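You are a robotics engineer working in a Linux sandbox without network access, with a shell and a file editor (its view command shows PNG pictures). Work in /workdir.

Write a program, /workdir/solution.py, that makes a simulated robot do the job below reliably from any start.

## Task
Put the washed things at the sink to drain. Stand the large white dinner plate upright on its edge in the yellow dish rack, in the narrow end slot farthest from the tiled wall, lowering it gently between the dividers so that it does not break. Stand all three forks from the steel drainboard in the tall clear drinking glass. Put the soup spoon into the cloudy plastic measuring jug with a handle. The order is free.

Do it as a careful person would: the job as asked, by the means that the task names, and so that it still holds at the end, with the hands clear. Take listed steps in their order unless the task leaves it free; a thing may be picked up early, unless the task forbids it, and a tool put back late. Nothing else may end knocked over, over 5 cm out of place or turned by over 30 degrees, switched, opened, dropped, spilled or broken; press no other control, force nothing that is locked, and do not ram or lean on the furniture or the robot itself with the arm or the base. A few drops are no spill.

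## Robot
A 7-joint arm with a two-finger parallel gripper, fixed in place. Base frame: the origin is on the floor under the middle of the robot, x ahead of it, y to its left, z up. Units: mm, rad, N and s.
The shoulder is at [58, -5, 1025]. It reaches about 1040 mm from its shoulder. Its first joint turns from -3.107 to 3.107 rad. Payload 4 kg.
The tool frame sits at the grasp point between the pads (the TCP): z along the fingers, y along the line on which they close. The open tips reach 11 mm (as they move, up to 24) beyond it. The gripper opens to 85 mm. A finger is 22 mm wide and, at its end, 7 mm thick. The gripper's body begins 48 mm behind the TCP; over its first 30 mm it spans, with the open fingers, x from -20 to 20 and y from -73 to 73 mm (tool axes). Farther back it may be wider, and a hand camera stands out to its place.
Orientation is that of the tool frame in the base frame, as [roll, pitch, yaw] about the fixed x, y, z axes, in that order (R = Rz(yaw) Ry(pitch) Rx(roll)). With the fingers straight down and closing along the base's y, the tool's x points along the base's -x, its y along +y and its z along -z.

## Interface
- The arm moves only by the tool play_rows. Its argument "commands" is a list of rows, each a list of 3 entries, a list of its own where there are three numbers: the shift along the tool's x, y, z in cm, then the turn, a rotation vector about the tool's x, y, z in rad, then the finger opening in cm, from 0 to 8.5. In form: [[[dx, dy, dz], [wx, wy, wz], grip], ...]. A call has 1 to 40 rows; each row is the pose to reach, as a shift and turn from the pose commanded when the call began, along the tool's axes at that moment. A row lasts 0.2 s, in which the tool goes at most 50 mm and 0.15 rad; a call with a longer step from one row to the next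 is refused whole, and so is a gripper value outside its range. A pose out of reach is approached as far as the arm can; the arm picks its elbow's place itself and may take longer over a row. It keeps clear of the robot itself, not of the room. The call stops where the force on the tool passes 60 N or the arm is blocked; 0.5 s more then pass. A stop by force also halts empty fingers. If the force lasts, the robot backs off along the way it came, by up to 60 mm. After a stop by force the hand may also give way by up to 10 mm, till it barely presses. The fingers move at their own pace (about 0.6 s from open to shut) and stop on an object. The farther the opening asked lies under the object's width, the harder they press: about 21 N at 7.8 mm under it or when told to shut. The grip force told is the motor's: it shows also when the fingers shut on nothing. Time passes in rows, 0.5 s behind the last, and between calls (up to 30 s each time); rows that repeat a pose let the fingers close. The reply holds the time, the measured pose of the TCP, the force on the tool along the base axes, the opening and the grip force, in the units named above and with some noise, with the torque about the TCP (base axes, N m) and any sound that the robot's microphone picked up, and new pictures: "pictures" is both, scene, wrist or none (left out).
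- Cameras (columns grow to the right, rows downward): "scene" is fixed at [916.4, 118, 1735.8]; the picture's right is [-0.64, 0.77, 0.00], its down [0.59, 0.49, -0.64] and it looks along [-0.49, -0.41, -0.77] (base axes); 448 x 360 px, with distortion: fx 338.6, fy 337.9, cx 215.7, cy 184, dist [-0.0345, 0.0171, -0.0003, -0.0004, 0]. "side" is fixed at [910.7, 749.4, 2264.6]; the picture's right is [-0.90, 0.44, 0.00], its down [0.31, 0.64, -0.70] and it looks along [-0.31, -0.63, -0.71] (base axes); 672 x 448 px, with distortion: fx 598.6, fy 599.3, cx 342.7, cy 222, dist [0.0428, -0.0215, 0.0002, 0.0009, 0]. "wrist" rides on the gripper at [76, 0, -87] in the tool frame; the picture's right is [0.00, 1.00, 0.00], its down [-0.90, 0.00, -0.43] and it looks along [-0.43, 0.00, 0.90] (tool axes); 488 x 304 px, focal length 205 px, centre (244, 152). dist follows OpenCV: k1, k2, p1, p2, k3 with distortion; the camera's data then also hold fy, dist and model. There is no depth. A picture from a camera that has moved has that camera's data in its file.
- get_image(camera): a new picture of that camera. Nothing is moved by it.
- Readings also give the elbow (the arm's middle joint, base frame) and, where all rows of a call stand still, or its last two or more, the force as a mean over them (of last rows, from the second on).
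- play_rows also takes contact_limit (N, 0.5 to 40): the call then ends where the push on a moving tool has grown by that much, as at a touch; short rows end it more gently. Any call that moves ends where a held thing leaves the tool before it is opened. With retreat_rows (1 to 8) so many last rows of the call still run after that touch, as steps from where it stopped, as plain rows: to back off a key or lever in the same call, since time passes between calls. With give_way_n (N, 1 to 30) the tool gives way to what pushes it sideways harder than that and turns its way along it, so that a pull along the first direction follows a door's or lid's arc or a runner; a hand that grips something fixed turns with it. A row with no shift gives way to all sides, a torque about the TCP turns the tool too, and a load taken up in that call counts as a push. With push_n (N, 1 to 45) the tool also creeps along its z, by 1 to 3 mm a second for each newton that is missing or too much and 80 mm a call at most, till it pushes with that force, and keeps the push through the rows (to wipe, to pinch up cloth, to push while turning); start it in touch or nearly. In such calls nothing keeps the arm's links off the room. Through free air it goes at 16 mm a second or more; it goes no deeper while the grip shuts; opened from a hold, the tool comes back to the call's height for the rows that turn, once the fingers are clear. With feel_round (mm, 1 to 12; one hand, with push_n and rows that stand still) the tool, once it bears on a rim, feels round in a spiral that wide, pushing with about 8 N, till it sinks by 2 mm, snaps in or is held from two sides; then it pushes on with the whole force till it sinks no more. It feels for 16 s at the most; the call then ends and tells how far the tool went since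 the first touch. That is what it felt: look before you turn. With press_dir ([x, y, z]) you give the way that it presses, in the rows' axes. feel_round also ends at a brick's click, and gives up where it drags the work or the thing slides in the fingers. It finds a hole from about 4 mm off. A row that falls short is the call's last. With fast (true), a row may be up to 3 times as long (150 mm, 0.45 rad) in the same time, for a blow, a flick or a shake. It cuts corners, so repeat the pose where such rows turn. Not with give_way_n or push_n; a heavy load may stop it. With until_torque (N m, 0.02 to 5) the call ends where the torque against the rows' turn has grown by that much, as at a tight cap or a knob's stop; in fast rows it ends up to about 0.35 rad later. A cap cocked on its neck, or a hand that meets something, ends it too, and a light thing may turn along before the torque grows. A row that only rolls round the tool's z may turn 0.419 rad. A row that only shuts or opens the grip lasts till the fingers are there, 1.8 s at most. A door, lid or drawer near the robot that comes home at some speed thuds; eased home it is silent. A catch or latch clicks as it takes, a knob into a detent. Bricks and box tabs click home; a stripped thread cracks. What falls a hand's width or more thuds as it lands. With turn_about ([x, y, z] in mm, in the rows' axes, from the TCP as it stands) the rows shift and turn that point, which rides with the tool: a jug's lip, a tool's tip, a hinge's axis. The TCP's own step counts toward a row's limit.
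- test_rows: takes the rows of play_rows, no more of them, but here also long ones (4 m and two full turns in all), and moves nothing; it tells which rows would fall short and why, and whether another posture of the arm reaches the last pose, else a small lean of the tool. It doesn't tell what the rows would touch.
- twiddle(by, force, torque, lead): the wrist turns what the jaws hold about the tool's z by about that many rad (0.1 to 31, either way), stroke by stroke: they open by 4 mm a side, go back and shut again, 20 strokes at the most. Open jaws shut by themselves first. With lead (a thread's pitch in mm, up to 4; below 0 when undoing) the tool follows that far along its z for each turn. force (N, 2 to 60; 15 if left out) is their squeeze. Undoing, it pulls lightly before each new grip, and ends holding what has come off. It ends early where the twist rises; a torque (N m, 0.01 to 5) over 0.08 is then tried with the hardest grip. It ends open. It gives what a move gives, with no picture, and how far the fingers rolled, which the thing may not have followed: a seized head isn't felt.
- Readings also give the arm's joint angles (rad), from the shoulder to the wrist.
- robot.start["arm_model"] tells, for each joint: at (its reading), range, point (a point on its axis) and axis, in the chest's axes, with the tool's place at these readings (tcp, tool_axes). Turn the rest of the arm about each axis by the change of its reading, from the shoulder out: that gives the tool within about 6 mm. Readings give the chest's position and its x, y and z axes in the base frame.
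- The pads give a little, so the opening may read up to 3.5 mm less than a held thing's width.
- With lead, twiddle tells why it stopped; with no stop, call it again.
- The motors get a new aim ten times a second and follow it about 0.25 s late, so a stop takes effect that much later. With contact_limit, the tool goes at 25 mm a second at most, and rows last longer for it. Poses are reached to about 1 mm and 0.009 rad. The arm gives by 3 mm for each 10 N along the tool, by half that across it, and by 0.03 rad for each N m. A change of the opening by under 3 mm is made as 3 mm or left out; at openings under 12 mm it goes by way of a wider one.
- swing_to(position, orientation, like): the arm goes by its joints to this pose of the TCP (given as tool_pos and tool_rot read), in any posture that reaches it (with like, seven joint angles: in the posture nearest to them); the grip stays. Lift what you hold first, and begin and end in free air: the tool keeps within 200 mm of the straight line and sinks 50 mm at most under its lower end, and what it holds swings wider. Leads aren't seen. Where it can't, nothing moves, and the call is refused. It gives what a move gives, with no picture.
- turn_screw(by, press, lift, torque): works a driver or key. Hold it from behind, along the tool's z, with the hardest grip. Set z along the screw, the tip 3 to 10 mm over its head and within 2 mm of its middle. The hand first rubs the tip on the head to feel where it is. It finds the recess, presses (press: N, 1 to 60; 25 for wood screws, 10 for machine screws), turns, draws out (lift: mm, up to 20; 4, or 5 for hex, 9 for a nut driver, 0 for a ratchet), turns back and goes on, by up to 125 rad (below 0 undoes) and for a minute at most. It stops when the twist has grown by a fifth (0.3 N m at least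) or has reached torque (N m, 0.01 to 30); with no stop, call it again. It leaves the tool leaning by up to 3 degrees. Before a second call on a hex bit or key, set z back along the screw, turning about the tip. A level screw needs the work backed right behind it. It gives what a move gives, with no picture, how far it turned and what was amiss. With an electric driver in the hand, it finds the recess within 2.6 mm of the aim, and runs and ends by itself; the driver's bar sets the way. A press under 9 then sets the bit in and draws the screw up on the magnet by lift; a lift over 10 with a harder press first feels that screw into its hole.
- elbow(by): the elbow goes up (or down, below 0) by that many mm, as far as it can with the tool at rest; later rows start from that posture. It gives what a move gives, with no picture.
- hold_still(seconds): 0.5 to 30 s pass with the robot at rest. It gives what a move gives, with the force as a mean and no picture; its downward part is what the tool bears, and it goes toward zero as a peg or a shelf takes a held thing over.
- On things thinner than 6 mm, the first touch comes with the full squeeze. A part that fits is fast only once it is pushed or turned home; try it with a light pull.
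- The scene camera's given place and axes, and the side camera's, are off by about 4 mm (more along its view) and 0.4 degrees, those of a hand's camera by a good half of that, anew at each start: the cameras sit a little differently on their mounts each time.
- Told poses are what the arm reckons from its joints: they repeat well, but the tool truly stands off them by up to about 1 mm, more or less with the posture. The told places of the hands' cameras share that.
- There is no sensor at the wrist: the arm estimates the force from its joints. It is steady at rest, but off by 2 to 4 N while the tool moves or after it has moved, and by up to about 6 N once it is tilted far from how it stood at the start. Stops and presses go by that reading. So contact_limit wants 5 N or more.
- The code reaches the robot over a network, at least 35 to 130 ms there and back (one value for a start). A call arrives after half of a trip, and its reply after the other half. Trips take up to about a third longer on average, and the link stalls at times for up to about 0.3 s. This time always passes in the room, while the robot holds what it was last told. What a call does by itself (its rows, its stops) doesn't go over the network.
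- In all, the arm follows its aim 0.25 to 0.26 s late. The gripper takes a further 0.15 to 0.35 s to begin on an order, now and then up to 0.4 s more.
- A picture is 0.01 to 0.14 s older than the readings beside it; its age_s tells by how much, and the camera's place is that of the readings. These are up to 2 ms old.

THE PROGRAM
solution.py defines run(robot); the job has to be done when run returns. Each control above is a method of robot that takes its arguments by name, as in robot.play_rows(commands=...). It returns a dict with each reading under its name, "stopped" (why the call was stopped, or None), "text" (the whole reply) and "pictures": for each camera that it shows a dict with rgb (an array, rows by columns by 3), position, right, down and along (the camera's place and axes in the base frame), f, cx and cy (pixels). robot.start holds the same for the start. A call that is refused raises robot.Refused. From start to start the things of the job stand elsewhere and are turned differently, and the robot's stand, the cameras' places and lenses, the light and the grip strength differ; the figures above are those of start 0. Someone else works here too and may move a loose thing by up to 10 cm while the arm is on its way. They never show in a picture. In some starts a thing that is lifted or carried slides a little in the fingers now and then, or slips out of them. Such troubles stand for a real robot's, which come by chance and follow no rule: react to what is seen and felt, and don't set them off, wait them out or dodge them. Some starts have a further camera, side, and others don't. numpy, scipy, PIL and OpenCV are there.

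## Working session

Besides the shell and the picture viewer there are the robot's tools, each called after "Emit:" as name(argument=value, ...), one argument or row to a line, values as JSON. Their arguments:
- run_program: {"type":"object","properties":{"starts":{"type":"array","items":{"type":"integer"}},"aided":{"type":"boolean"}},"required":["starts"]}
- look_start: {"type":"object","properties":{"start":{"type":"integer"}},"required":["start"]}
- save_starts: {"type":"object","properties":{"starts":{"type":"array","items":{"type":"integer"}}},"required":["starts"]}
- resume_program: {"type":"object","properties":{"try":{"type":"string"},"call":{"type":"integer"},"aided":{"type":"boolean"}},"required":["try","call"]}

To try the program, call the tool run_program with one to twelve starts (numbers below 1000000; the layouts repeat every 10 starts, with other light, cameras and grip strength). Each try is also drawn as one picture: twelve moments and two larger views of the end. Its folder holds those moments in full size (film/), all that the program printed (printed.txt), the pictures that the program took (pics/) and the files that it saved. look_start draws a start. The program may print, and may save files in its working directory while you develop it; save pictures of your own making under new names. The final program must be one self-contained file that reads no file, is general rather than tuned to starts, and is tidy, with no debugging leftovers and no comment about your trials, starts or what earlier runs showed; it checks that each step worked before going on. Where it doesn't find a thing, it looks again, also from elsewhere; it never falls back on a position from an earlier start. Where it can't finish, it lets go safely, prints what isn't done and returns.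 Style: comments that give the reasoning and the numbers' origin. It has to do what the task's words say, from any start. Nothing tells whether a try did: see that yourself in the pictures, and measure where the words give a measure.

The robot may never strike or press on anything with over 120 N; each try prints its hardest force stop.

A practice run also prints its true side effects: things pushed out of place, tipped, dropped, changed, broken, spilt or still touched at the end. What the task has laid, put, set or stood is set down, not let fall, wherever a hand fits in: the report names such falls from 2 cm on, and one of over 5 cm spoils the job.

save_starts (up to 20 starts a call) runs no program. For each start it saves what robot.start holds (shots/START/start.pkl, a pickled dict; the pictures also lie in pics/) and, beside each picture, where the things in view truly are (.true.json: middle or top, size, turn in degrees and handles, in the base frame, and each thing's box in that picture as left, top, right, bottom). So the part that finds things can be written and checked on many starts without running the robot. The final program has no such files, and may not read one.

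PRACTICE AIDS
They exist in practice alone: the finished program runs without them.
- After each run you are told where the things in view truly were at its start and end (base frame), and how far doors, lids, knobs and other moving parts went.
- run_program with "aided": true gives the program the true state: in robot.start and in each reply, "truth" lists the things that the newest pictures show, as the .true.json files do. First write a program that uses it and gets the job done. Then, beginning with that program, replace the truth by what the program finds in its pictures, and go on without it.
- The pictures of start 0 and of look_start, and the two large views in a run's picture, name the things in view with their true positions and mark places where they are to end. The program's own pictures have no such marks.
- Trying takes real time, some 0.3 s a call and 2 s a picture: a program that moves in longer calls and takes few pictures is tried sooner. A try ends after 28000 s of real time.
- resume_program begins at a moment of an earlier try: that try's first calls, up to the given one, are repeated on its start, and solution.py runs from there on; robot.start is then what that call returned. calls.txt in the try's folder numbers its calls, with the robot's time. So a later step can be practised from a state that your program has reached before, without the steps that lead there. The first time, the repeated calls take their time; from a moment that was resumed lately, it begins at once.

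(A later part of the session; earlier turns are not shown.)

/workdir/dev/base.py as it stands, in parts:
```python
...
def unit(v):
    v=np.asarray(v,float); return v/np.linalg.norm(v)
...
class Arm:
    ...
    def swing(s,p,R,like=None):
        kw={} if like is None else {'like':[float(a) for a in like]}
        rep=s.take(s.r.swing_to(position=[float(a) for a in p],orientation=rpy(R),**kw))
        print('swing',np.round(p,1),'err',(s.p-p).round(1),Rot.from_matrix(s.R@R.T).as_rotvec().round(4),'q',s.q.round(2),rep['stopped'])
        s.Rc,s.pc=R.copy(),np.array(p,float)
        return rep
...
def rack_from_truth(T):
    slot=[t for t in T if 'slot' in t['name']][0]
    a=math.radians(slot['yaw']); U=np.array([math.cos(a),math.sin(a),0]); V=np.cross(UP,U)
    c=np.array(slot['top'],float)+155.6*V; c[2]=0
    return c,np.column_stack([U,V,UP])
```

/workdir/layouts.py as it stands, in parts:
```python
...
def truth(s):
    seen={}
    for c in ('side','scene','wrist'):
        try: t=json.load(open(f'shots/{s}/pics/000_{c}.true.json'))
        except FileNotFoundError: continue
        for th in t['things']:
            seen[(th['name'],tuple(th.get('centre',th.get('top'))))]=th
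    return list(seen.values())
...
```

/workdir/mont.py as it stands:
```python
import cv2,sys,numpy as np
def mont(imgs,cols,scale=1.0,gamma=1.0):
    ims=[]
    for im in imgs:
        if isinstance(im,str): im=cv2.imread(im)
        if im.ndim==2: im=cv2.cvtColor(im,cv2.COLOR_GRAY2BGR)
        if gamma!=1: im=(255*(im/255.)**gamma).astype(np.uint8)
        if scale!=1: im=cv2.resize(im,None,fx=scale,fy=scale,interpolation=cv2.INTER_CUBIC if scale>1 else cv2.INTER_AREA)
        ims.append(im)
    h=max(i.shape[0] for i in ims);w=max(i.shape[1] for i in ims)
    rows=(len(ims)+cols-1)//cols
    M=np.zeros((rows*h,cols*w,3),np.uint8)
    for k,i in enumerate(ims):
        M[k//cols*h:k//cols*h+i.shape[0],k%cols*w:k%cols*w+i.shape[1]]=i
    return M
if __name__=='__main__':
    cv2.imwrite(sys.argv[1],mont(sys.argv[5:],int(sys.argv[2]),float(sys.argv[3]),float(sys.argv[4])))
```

View /workdir/viz/a.png

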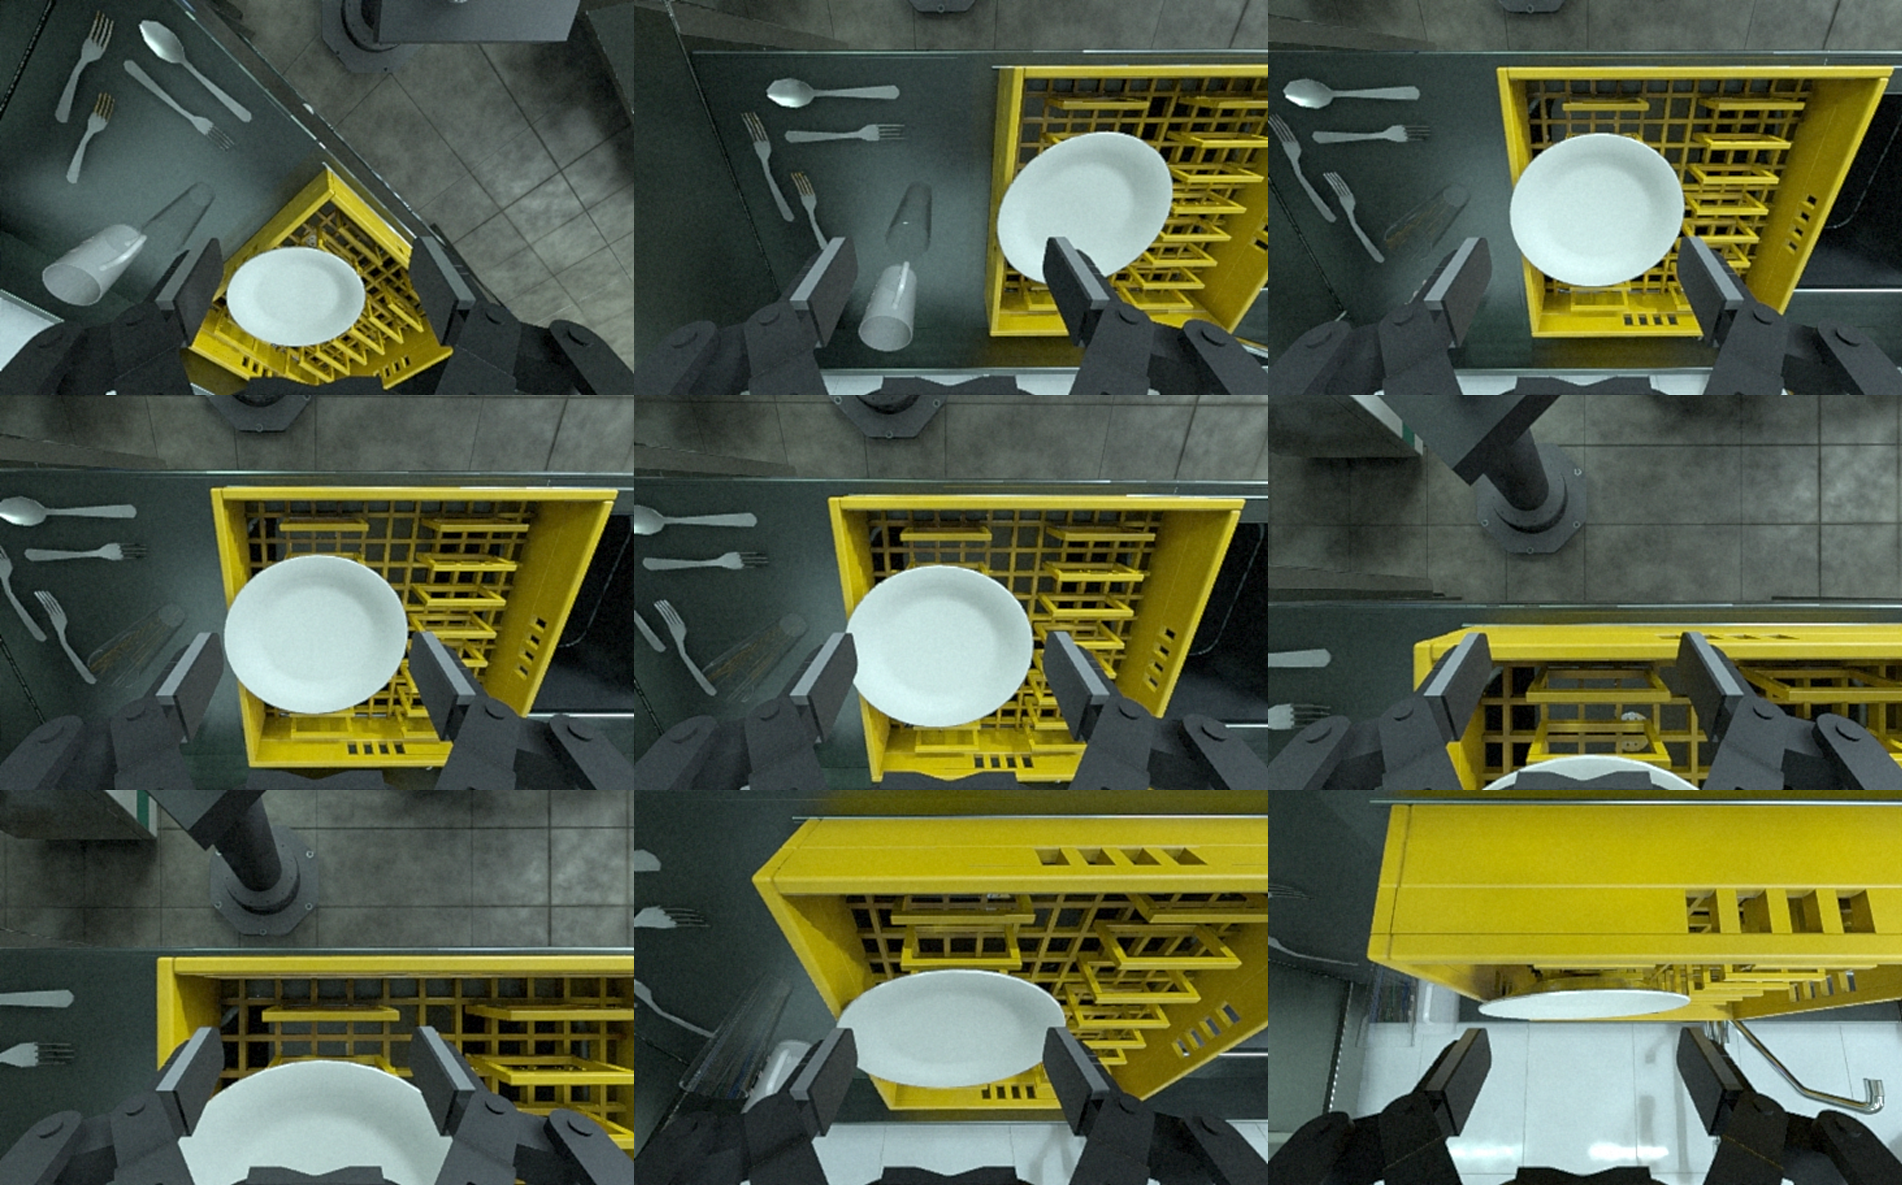

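View /workdir/viz/b.png

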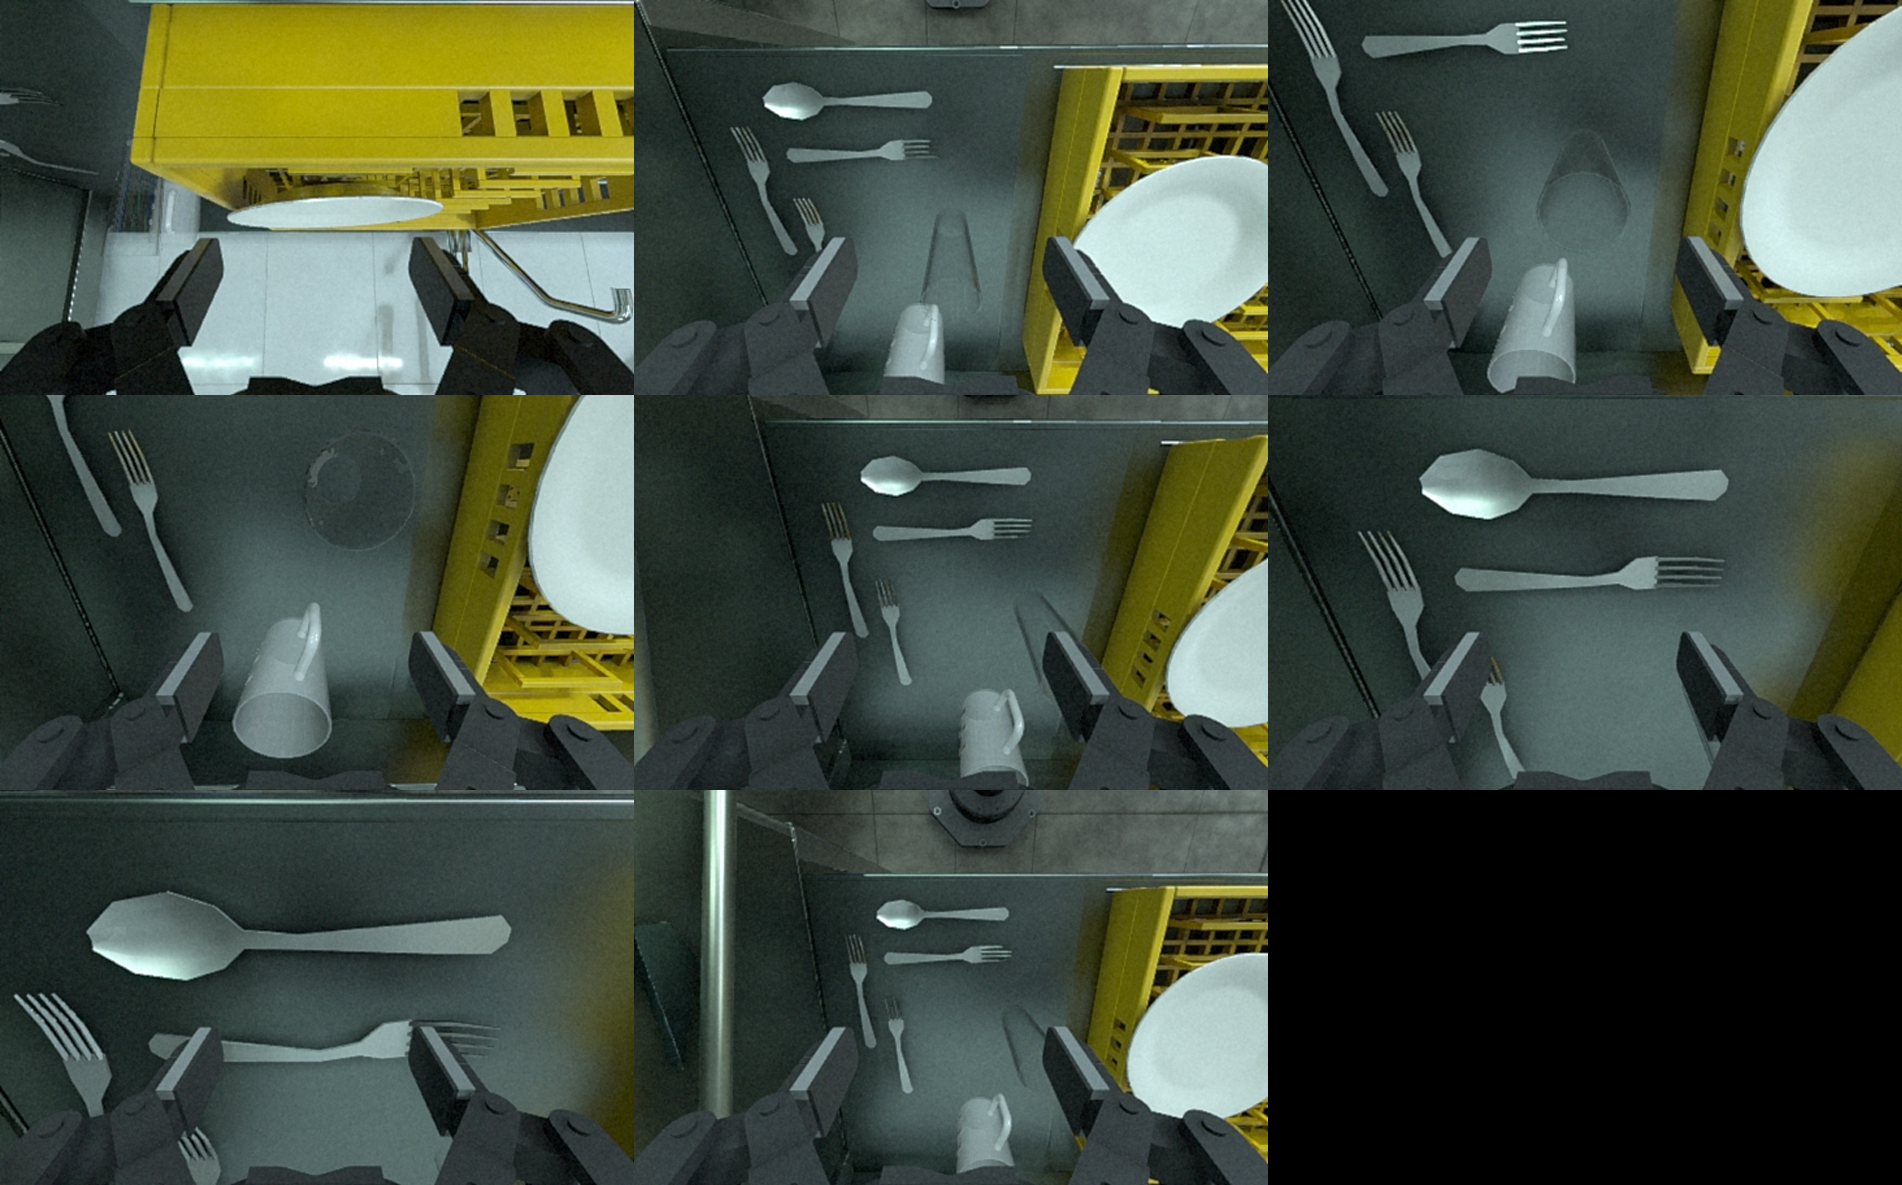

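```bash
cd /workdir && cat > dev/tools.py <<'E'
import pickle,cv2,numpy as np,sys,json
sys.path.insert(0,'/workdir'); sys.path.insert(0,'/workdir/dev')
from mont import mont
from base import *
def proj(pic,P):
    P=np.asarray(P,float); d=P-pic['position']
    z=d@pic['along']; x=d@pic['right']/z; y=d@pic['down']/z
    if 'dist' in pic:
        k1,k2,p1,p2,k3=pic['dist']; r2=x*x+y*y; g=1+r2*(k1+r2*(k2+r2*k3))
        x,y=x*g+2*p1*x*y+p2*(r2+2*x*x),y*g+p1*(r2+2*y*y)+2*p2*x*y
    return np.stack([pic['f']*x+pic['cx'],pic.get('fy',pic['f'])*y+pic['cy']],-1),z
def ray(pic,uv):
    uv=np.asarray(uv,float); x=(uv[...,0]-pic['cx'])/pic['f']; y=(uv[...,1]-pic['cy'])/pic.get('fy',pic['f'])
    if 'dist' in pic:
        n=cv2.undistortPoints(np.stack([x,y],-1).reshape(-1,1,2),np.eye(3),np.array(pic['dist'])).reshape(uv.shape); x,y=n[...,0],n[...,1]
    return x[...,None]*pic['right']+y[...,None]*pic['down']+pic['along']
def ortho(pic,c,B,ur,vr,z,s=1.,grid=50,gamma=0.8):
    u,v=np.meshgrid(np.arange(ur[0],ur[1],1/s),np.arange(vr[1],vr[0],-1/s))
    P=c+np.stack([u,v,np.full_like(u,z)],-1)@B.T
    uv,d=proj(pic,P); uv[d<=0]=-9
    im=cv2.remap(pic['rgb'][...,::-1].copy(),uv[...,0].astype('f4')-.5,uv[...,1].astype('f4')-.5,cv2.INTER_CUBIC)
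    im=(255*(im/255.)**gamma).astype('u1')
    if grid:
        for g in range(int(np.ceil(ur[0]/grid))*grid,ur[1],grid):
            x=int((g-ur[0])*s); im[::4,x]=(0,0,255); cv2.putText(im,str(g),(x+2,12),0,.4,(0,255,255))
        for g in range(int(np.ceil(vr[0]/grid))*grid+grid,vr[1],grid):
            y=int((vr[1]-g)*s); im[y,::4]=(0,0,255); cv2.putText(im,str(g),(2,y-2),0,.4,(0,255,255))
    return im
def tri(pairs):
    A=np.zeros((3,3));b=np.zeros(3)
    for pic,uv in pairs:
        d=unit(ray(pic,uv)); M=np.eye(3)-np.outer(d,d); A+=M; b+=M@pic['position']
    return np.linalg.solve(A,b)
def bgr(pic,s=1,g=0.8):
    im=(255*(pic['rgb'][...,::-1]/255.)**g).astype('u1')
    return cv2.resize(im,None,fx=s,fy=s,interpolation=cv2.INTER_CUBIC) if s!=1 else im.copy()
E
cat > t.py <<'E'
from dev.tools import *
S=pickle.load(open('runs/002_start0/shots.pkl','rb'))
c,B=rack_from_truth(S[0]['truth'])
for p in S:
    tp,R=p['tool']; print((B.T@(p['position']-c)).round(1),(R.T@(p['position']-tp)).round(2),(R.T@p['along']).round(4),(R.T@p['right']).round(4),p['age_s'])
ims=[ortho(S[i],c,B,(-250,250),(-250,250),z,1.2) for z in (950,925) for i in (1,3,6)]
cv2.imwrite('viz/a.png',mont(ims,3))
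E
python3 t.py
```

```text
[ 301.7 -225.4 1286.4] [ 75.19  -0.91 -87.03] [-0.4307  0.0011  0.9024] [ 0.0025  1.     -0.    ] 0.036
[ 128.6 -226.7 1286.2] [ 75.31  -0.55 -87.  ] [-4.306e-01  5.000e-04  9.025e-01] [1.5e-03 1.0e+00 2.0e-04] 0.041
[ 111.7 -233.3 1265.1] [ 75.26  -1.05 -86.53] [-4.302e-01  3.000e-04  9.027e-01] [ 2.e-04  1.e+00 -3.e-04] 0.024
[  97.1 -237.4 1254.1] [ 75.43  -0.53 -86.76] [-4.309e-01  3.000e-04  9.024e-01] [ 4.e-04  1.e+00 -2.e-04] 0.034
[ 110.9 -261.5 1131.3] [ 75.27  -0.94 -87.34] [-0.4306 -0.0011  0.9025] [9.0e-04 1.0e+00 1.6e-03] 0.03
[ 111.7 -204.9 1142.9] [ 75.64  -0.45 -87.28] [-4.313e-01 -7.000e-04  9.022e-01] [0.0013 1.     0.0016] 0.028
[ 110.6 -304.4 1099.4] [ 75.26  -0.87 -86.62] [-4.296e-01 -3.000e-04  9.029e-01] [-1.e-04  1.e+00  2.e-04] 0.022
[ 111.2 -364.9  992. ] [ 75.6   -0.76 -86.76] [-0.4312  0.0019  0.9022] [ 7.0e-04  1.0e+00 -1.7e-03] 0.041
[ 131.3 -359.2  993.5] [ 76.02  -0.45 -86.8 ] [-4.308e-01  4.000e-04  9.024e-01] [ 1.e-04  1.e+00 -5.e-04] 0.041
[ 356.7 -225.7 1187.3] [ 75.31  -0.17 -86.8 ] [-4.318e-01 -6.000e-04  9.020e-01] [-2.e-04  1.e+00  5.e-04] 0.013
[ 356.3 -106.  1146.7] [ 75.27  -0.6  -87.05] [-4.307e-01  4.000e-04  9.026e-01] [ 1.e-04  1.e+00 -4.e-04] 0.027
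[ 379.7  -38.1 1146.8] [ 75.27  -0.6  -87.35] [-4.309e-01  4.000e-04  9.024e-01] [ 1.e-04  1.e+00 -4.e-04] 0.027
[ 470.8 -206.4 1187.6] [ 75.33  -0.48 -87.23] [-4.307e-01 -3.000e-04  9.026e-01] [-0.e+00  1.e+00  3.e-04] 0.03
[ 471.3 -205.5 1037.5] [ 75.31  -0.62 -87.1 ] [-4.315e-01 -9.000e-04  9.021e-01] [-6.e-04  1.e+00  7.e-04] 0.037
[ 471.1 -226.1  977.5] [ 75.21  -0.41 -87.15] [-0.43   -0.001   0.9028] [-7.e-04  1.e+00  7.e-04] 0.035
[ 464.9 -213.2 1262.3] [ 75.26  -0.86 -87.14] [-4.298e-01  2.000e-04  9.029e-01] [-4.e-04  1.e+00 -3.e-04] 0.035
```

View /workdir/viz/a.png

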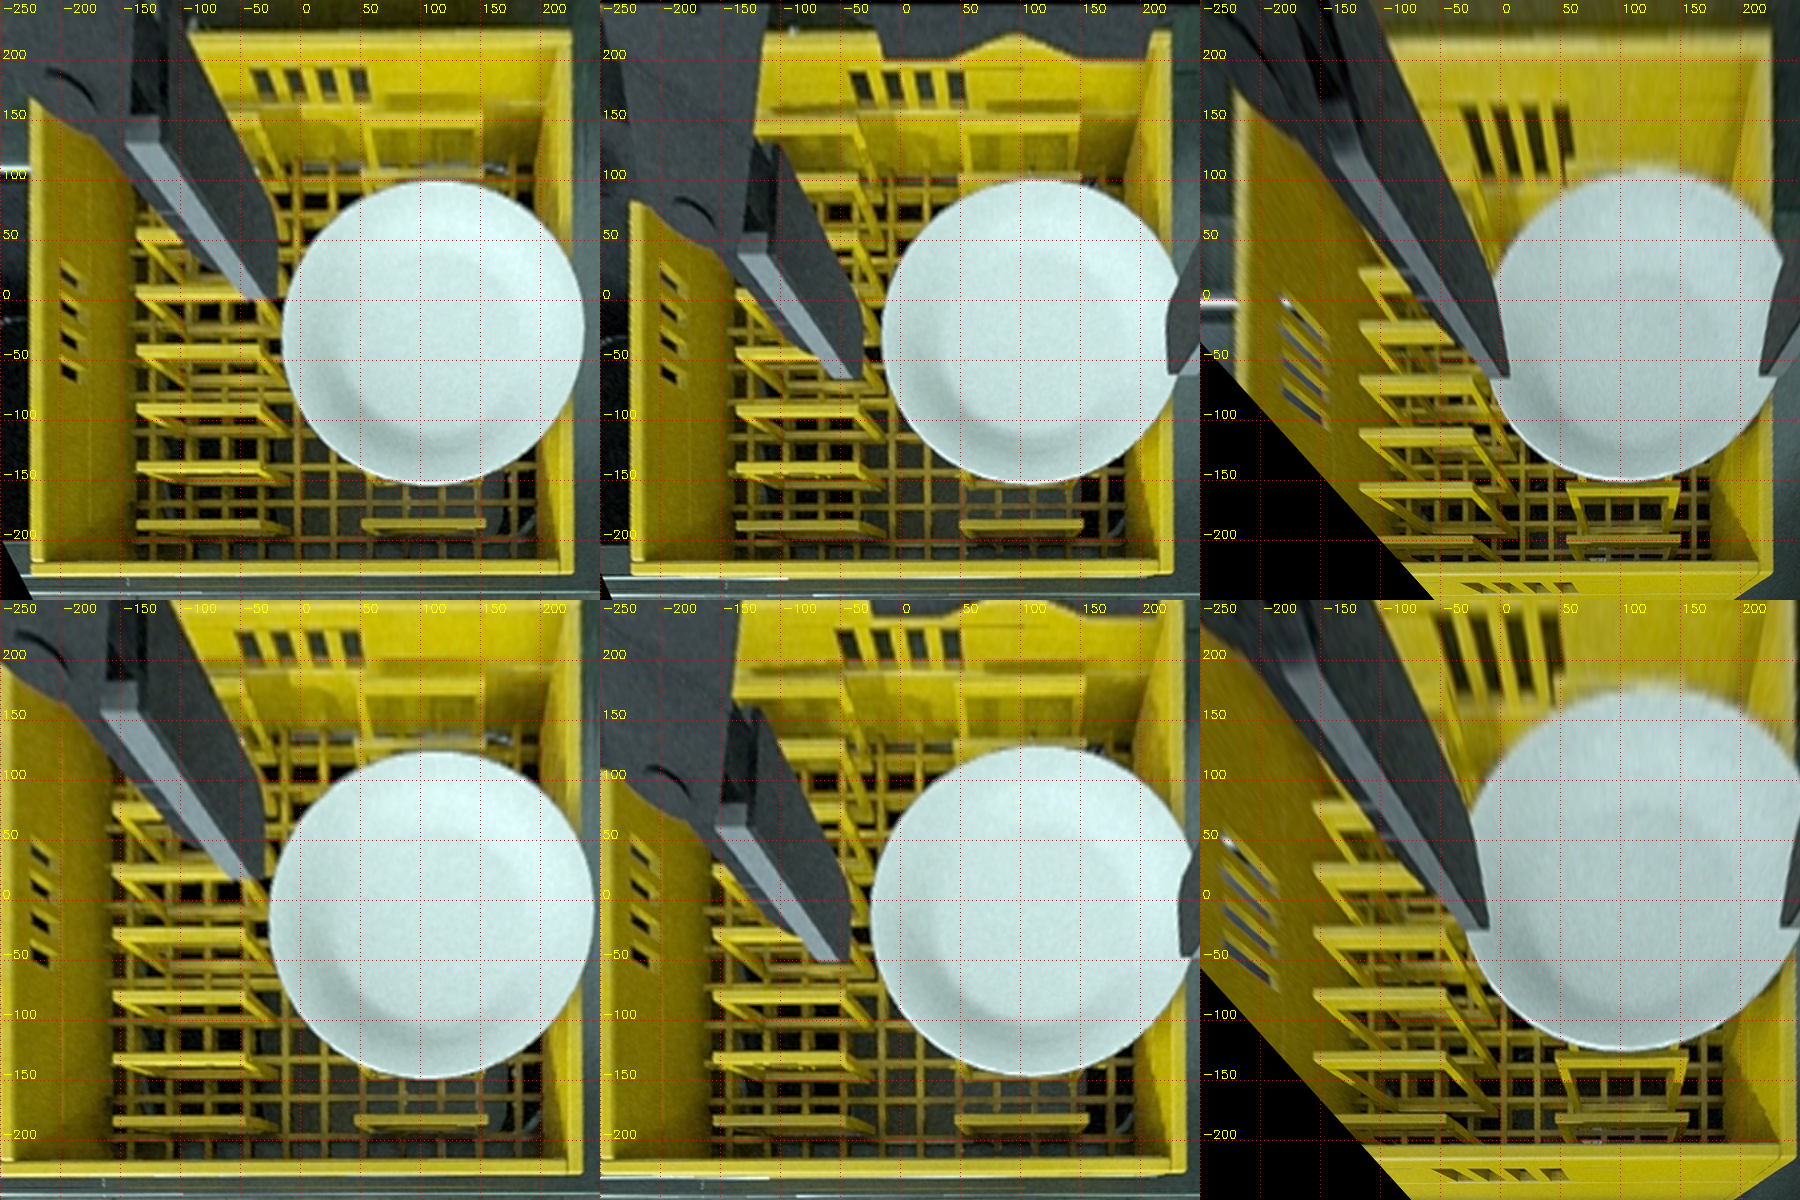

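```bash
cd /workdir && cat >> dev/tools.py <<'E'
def start(s):
    from layouts import truth
    d=pickle.load(open(f'/workdir/shots/{s}/start.pkl','rb')); T=truth(s); c,B=rack_from_truth(T)
    return d,T,c,B
def gridded(pic,s,g=0.7,step=50):
    im=bgr(pic,s,g)
    for x in range(0,pic['rgb'].shape[1],step): im[::5,int(x*s)]=(0,0,255); cv2.putText(im,str(x),(int(x*s)+2,12),0,.45,(0,255,255))
    for y in range(0,pic['rgb'].shape[0],step): im[int(y*s),::5]=(0,0,255); cv2.putText(im,str(y),(2,int(y*s)-2),0,.45,(0,255,255))
    return im
E
cat > t.py <<'E'
from dev.tools import *
ims=[]
for s in range(20):
    d,T,c,B=start(s); p=d['pictures']['side']; print(s,(B.T@(p['position']-c)).round(),(B.T@(d['pictures']['scene']['position']-c)).round(),'tool',(B.T@(d['tool_pos']-c)).round(), d['joint angles'])
    ims.append(bgr(p,1,.7))
cv2.imwrite('viz/a.png',mont([ims[i] for i in (1,3,6,9,11,14)],3))
E
python3 t.py
```

```text
0 [-846. -534. 2265.] [-403.  -83. 1736.] tool [ 300. -272. 1223.] [-0.414, 0.07, 0.471, 1.223, -0.033, 1.857, -2.265]
1 [ 741. -619. 1624.] [-790. -393. 1738.] tool [ 187. -148. 1191.] [-0.55, 0.248, 0.175, 1.107, -0.044, 1.789, -2.431]
2 [-670. -888. 2203.] [-399. -278. 1705.] tool [ 577. -314. 1191.] [-1.367, 0.162, 0.384, 1.223, -0.061, 1.768, -1.408]
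3 [-367. -641. 1712.] [-262.  141. 1902.] tool [ 461. -219. 1191.] [-1.133, 0.129, 0.393, 1.262, -0.051, 1.759, -1.63]
4 [-625.  187. 2013.] [-327. -399. 1766.] tool [ 300. -144. 1191.] [-0.606, 0.251, 0.141, 1.101, -0.037, 1.791, -2.405]
5 [-1080.  -464.  2037.] [-484.   -7. 1637.] tool [ 286. -222. 1191.] [-0.538, 0.059, 0.438, 1.337, -0.024, 1.751, -2.171]
6 [-297. -620. 1665.] [-396.  188. 1680.] tool [ 618. -308. 1217.] [-1.236, 0.178, 0.538, 1.131, -0.094, 1.857, -1.403]
7 [-1001.  -600.  2160.] [-462. -372. 1690.] tool [ 385. -226. 1191.] [-0.723, 0.077, 0.405, 1.318, -0.031, 1.751, -2.021]
8 [-1030.  -897.  1960.] [-477. -552. 1590.] tool [ 413. -232. 1191.] [-0.873, 0.087, 0.335, 1.306, -0.03, 1.752, -1.941]
9 [ 799. -277. 1928.] [-410.  -72. 1868.] tool [ 600. -338. 1192.] [-1.496, 0.175, 0.337, 1.206, -0.059, 1.77, -1.325]
10 [-487.  -66. 2122.] [-504. -372. 1528.] tool [ 353. -272. 1220.] [-0.599, 0.084, 0.449, 1.218, -0.038, 1.845, -2.103]
11 [-291.  177. 1804.] [ 663. -466. 1804.] tool [  87. -274. 1191.] [0.017, 0.014, 0.33, 1.382, -0.005, 1.747, -2.829]
12 [-331. -561. 2099.] [-495. -304. 1572.] tool [ 545. -290. 1192.] [-1.461, 0.141, 0.127, 1.237, -0.021, 1.759, -1.555]
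13 [-1027.  -387.  2267.] [-357. -265. 1881.] tool [ 454. -214. 1216.] [-1.134, 0.14, 0.372, 1.166, -0.052, 1.841, -1.653]
14 [-542.   22. 2116.] [-515. -295. 1596.] tool [ -46. -342. 1129.] [-0.141, 0.361, -0.648, 1.22, 0.215, 1.627, 2.681]
15 [-333.  -13. 1802.] [ 626. -602. 1802.] tool [ 117. -258. 1191.] [-0.003, 0.016, 0.419, 1.381, -0.007, 1.747, -2.721]
16 [-1107.  -471.  2021.] [-499. -319. 1608.] tool [ 458. -230. 1191.] [-0.752, 0.086, 0.454, 1.311, -0.038, 1.754, -1.944]
17 [-428. -740. 2011.] [-454.  -86. 1764.] tool [ 525. -277. 1190.] [-1.293, 0.134, 0.25, 1.253, -0.033, 1.759, -1.606]
18 [-696.   78. 2035.] [-325. -505. 1792.] tool [ 371. -224. 1191.] [-0.648, 0.072, 0.438, 1.325, -0.031, 1.752, -2.063]
19 [-1201.  -145.  2097.] [-552. -108. 1717.] tool [ 168. -257. 1192.] [0.0, 0.016, 0.424, 1.379, -0.007, 1.747, -2.716]
```

View /workdir/viz/a.png

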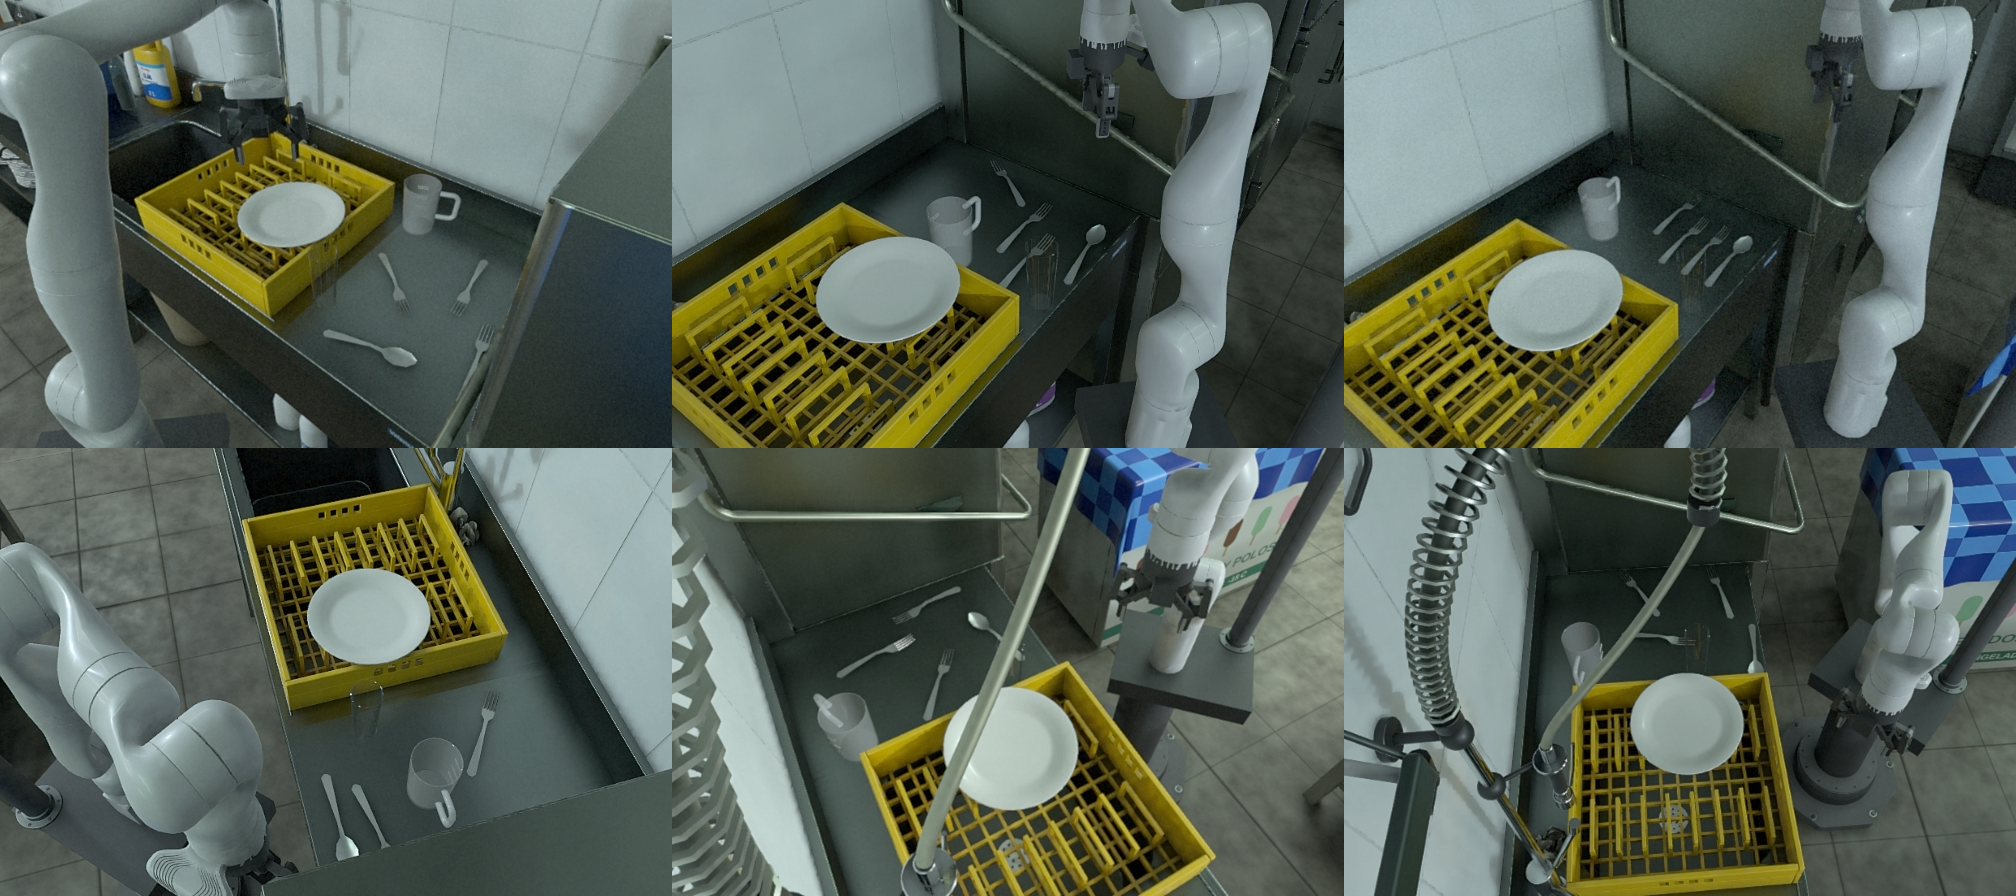

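```bash
cd /workdir && cat > t.py <<'E'
from dev.tools import *
def rp(s,cam):
    d,T,c,B=start(s); p=dict(d['pictures'][cam])
    p['position']=B.T@(p['position']-c)
    for k in ('right','down','along'): p[k]=B.T@p[k]
    return p
s0,s3,s6,s11,s14,s1,s9=[rp(s,'side') for s in (0,3,6,11,14,1,9)]
t=lambda *a:print(tri([(p,np.array(uv,float)) for p,uv in a]).round())
print('bar bend');t((s0,(257,84)),(s3,(950-672,12)),(s6,(1615-1344,48)),(s11,(706-672,512-448)),(s14,(1540-1344,472-448)))
print('bar front');t((s0,(452,178)),(s11,(1027-672,513-448)),(s14,(1802-1344,527-448)),(s6,(1860-1344,207)))
print('hose top');t((s0,(238,92)),(s14,(1703-1344,515-448)))
print('gun top');t((s0,(127,218)),(s14,(1548-1344,745-448)),(s11,(920-672,865-448)))
print('hood top front');t((s0,(447,46)),(s1,(552,200)))
print('hood top back');t((s0,(261,17)),(s1,(668,36)))
print('back corner floor');t((s0,(256,163)),(s3,(948-672,137)),(s6,(1615-1344,160)))
print('splash top');t((s0,(252,141)),(s3,(945-672,106)),(s6,(1611-1344,132)))
print('front corner');t((s0,(408,196)),(s3,(1143-672,216)),(s6,(1790-1344,229)))
E
python3 t.py
```

```text
bar bend
[ 659.  284. 1204.]
bar front
[ 699. -396.  952.]
hose top
[  -6.  -40. 1639.]
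gun top
[-147.  187. 1367.]
hood top front
[ 688. -312. 1418.]
hood top back
[ 673.  244. 1404.]
back corner floor
[632. 303. 875.]
splash top
[642. 316. 959.]
front corner
[ 648. -259.  866.]
```

```bash
cd /workdir && cat >> dev/tools.py <<'E'
def torack(p,c,B):
    p=dict(p); p['position']=B.T@(p['position']-c)
    for k in ('right','down','along'): p[k]=B.T@p[k]
    return p
def rp(s,cam):
    d,T,c,B=start(s); return torack(d['pictures'][cam],c,B)
def wire(im,pic,lines,s,col=(0,0,255)):
    for L in lines:
        L=np.array(L,float)
        P=np.concatenate([np.linspace(a,b,30) for a,b in zip(L[:-1],L[1:])])
        uv,z=proj(pic,P)
        for k in range(len(P)-1):
            if z[k]>30 and z[k+1]>30 and abs(uv[k:k+2]).max()<900:
                cv2.line(im,tuple((uv[k]*s*16).astype(int).tolist()),tuple((uv[k+1]*s*16).astype(int).tolist()),col,1,cv2.LINE_AA,4)
    return im
def sq(u0,u1,v0,v1,z): return [(u0,v0,z),(u1,v0,z),(u1,v1,z),(u0,v1,z),(u0,v0,z)]
E
cat > t.py <<'E'
from dev.tools import *
L=[sq(-227,227,-227,227,950),sq(-300,675,-262,315,850),[(-300,330,950),(675,330,950)],
[(650,290,1375),(650,280,1200),(650,-393,968),(900,-393,968)],
[(685,-310,850),(685,-310,1420),(685,250,1420),(685,250,850)],[(-6,-40,1639),(-147,187,1367),(-140,180,1180)]]
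S=pickle.load(open('runs/002_start0/shots.pkl','rb')); c,B=rack_from_truth(S[0]['truth'])
ps=[rp(0,'side'),rp(11,'side'),rp(14,'side'),rp(1,'side'),rp(6,'wrist'),rp(9,'wrist'),torack(S[-1],c,B),rp(15,'scene'),rp(3,'side')]
ims=[]
for p in ps:
    s=640/p['rgb'].shape[1]; ims.append(wire(bgr(p,s,.6),p,L,s)[:430])
cv2.imwrite('viz/a.png',mont(ims,3))
E
python3 t.py
```

```text
(no output)
```

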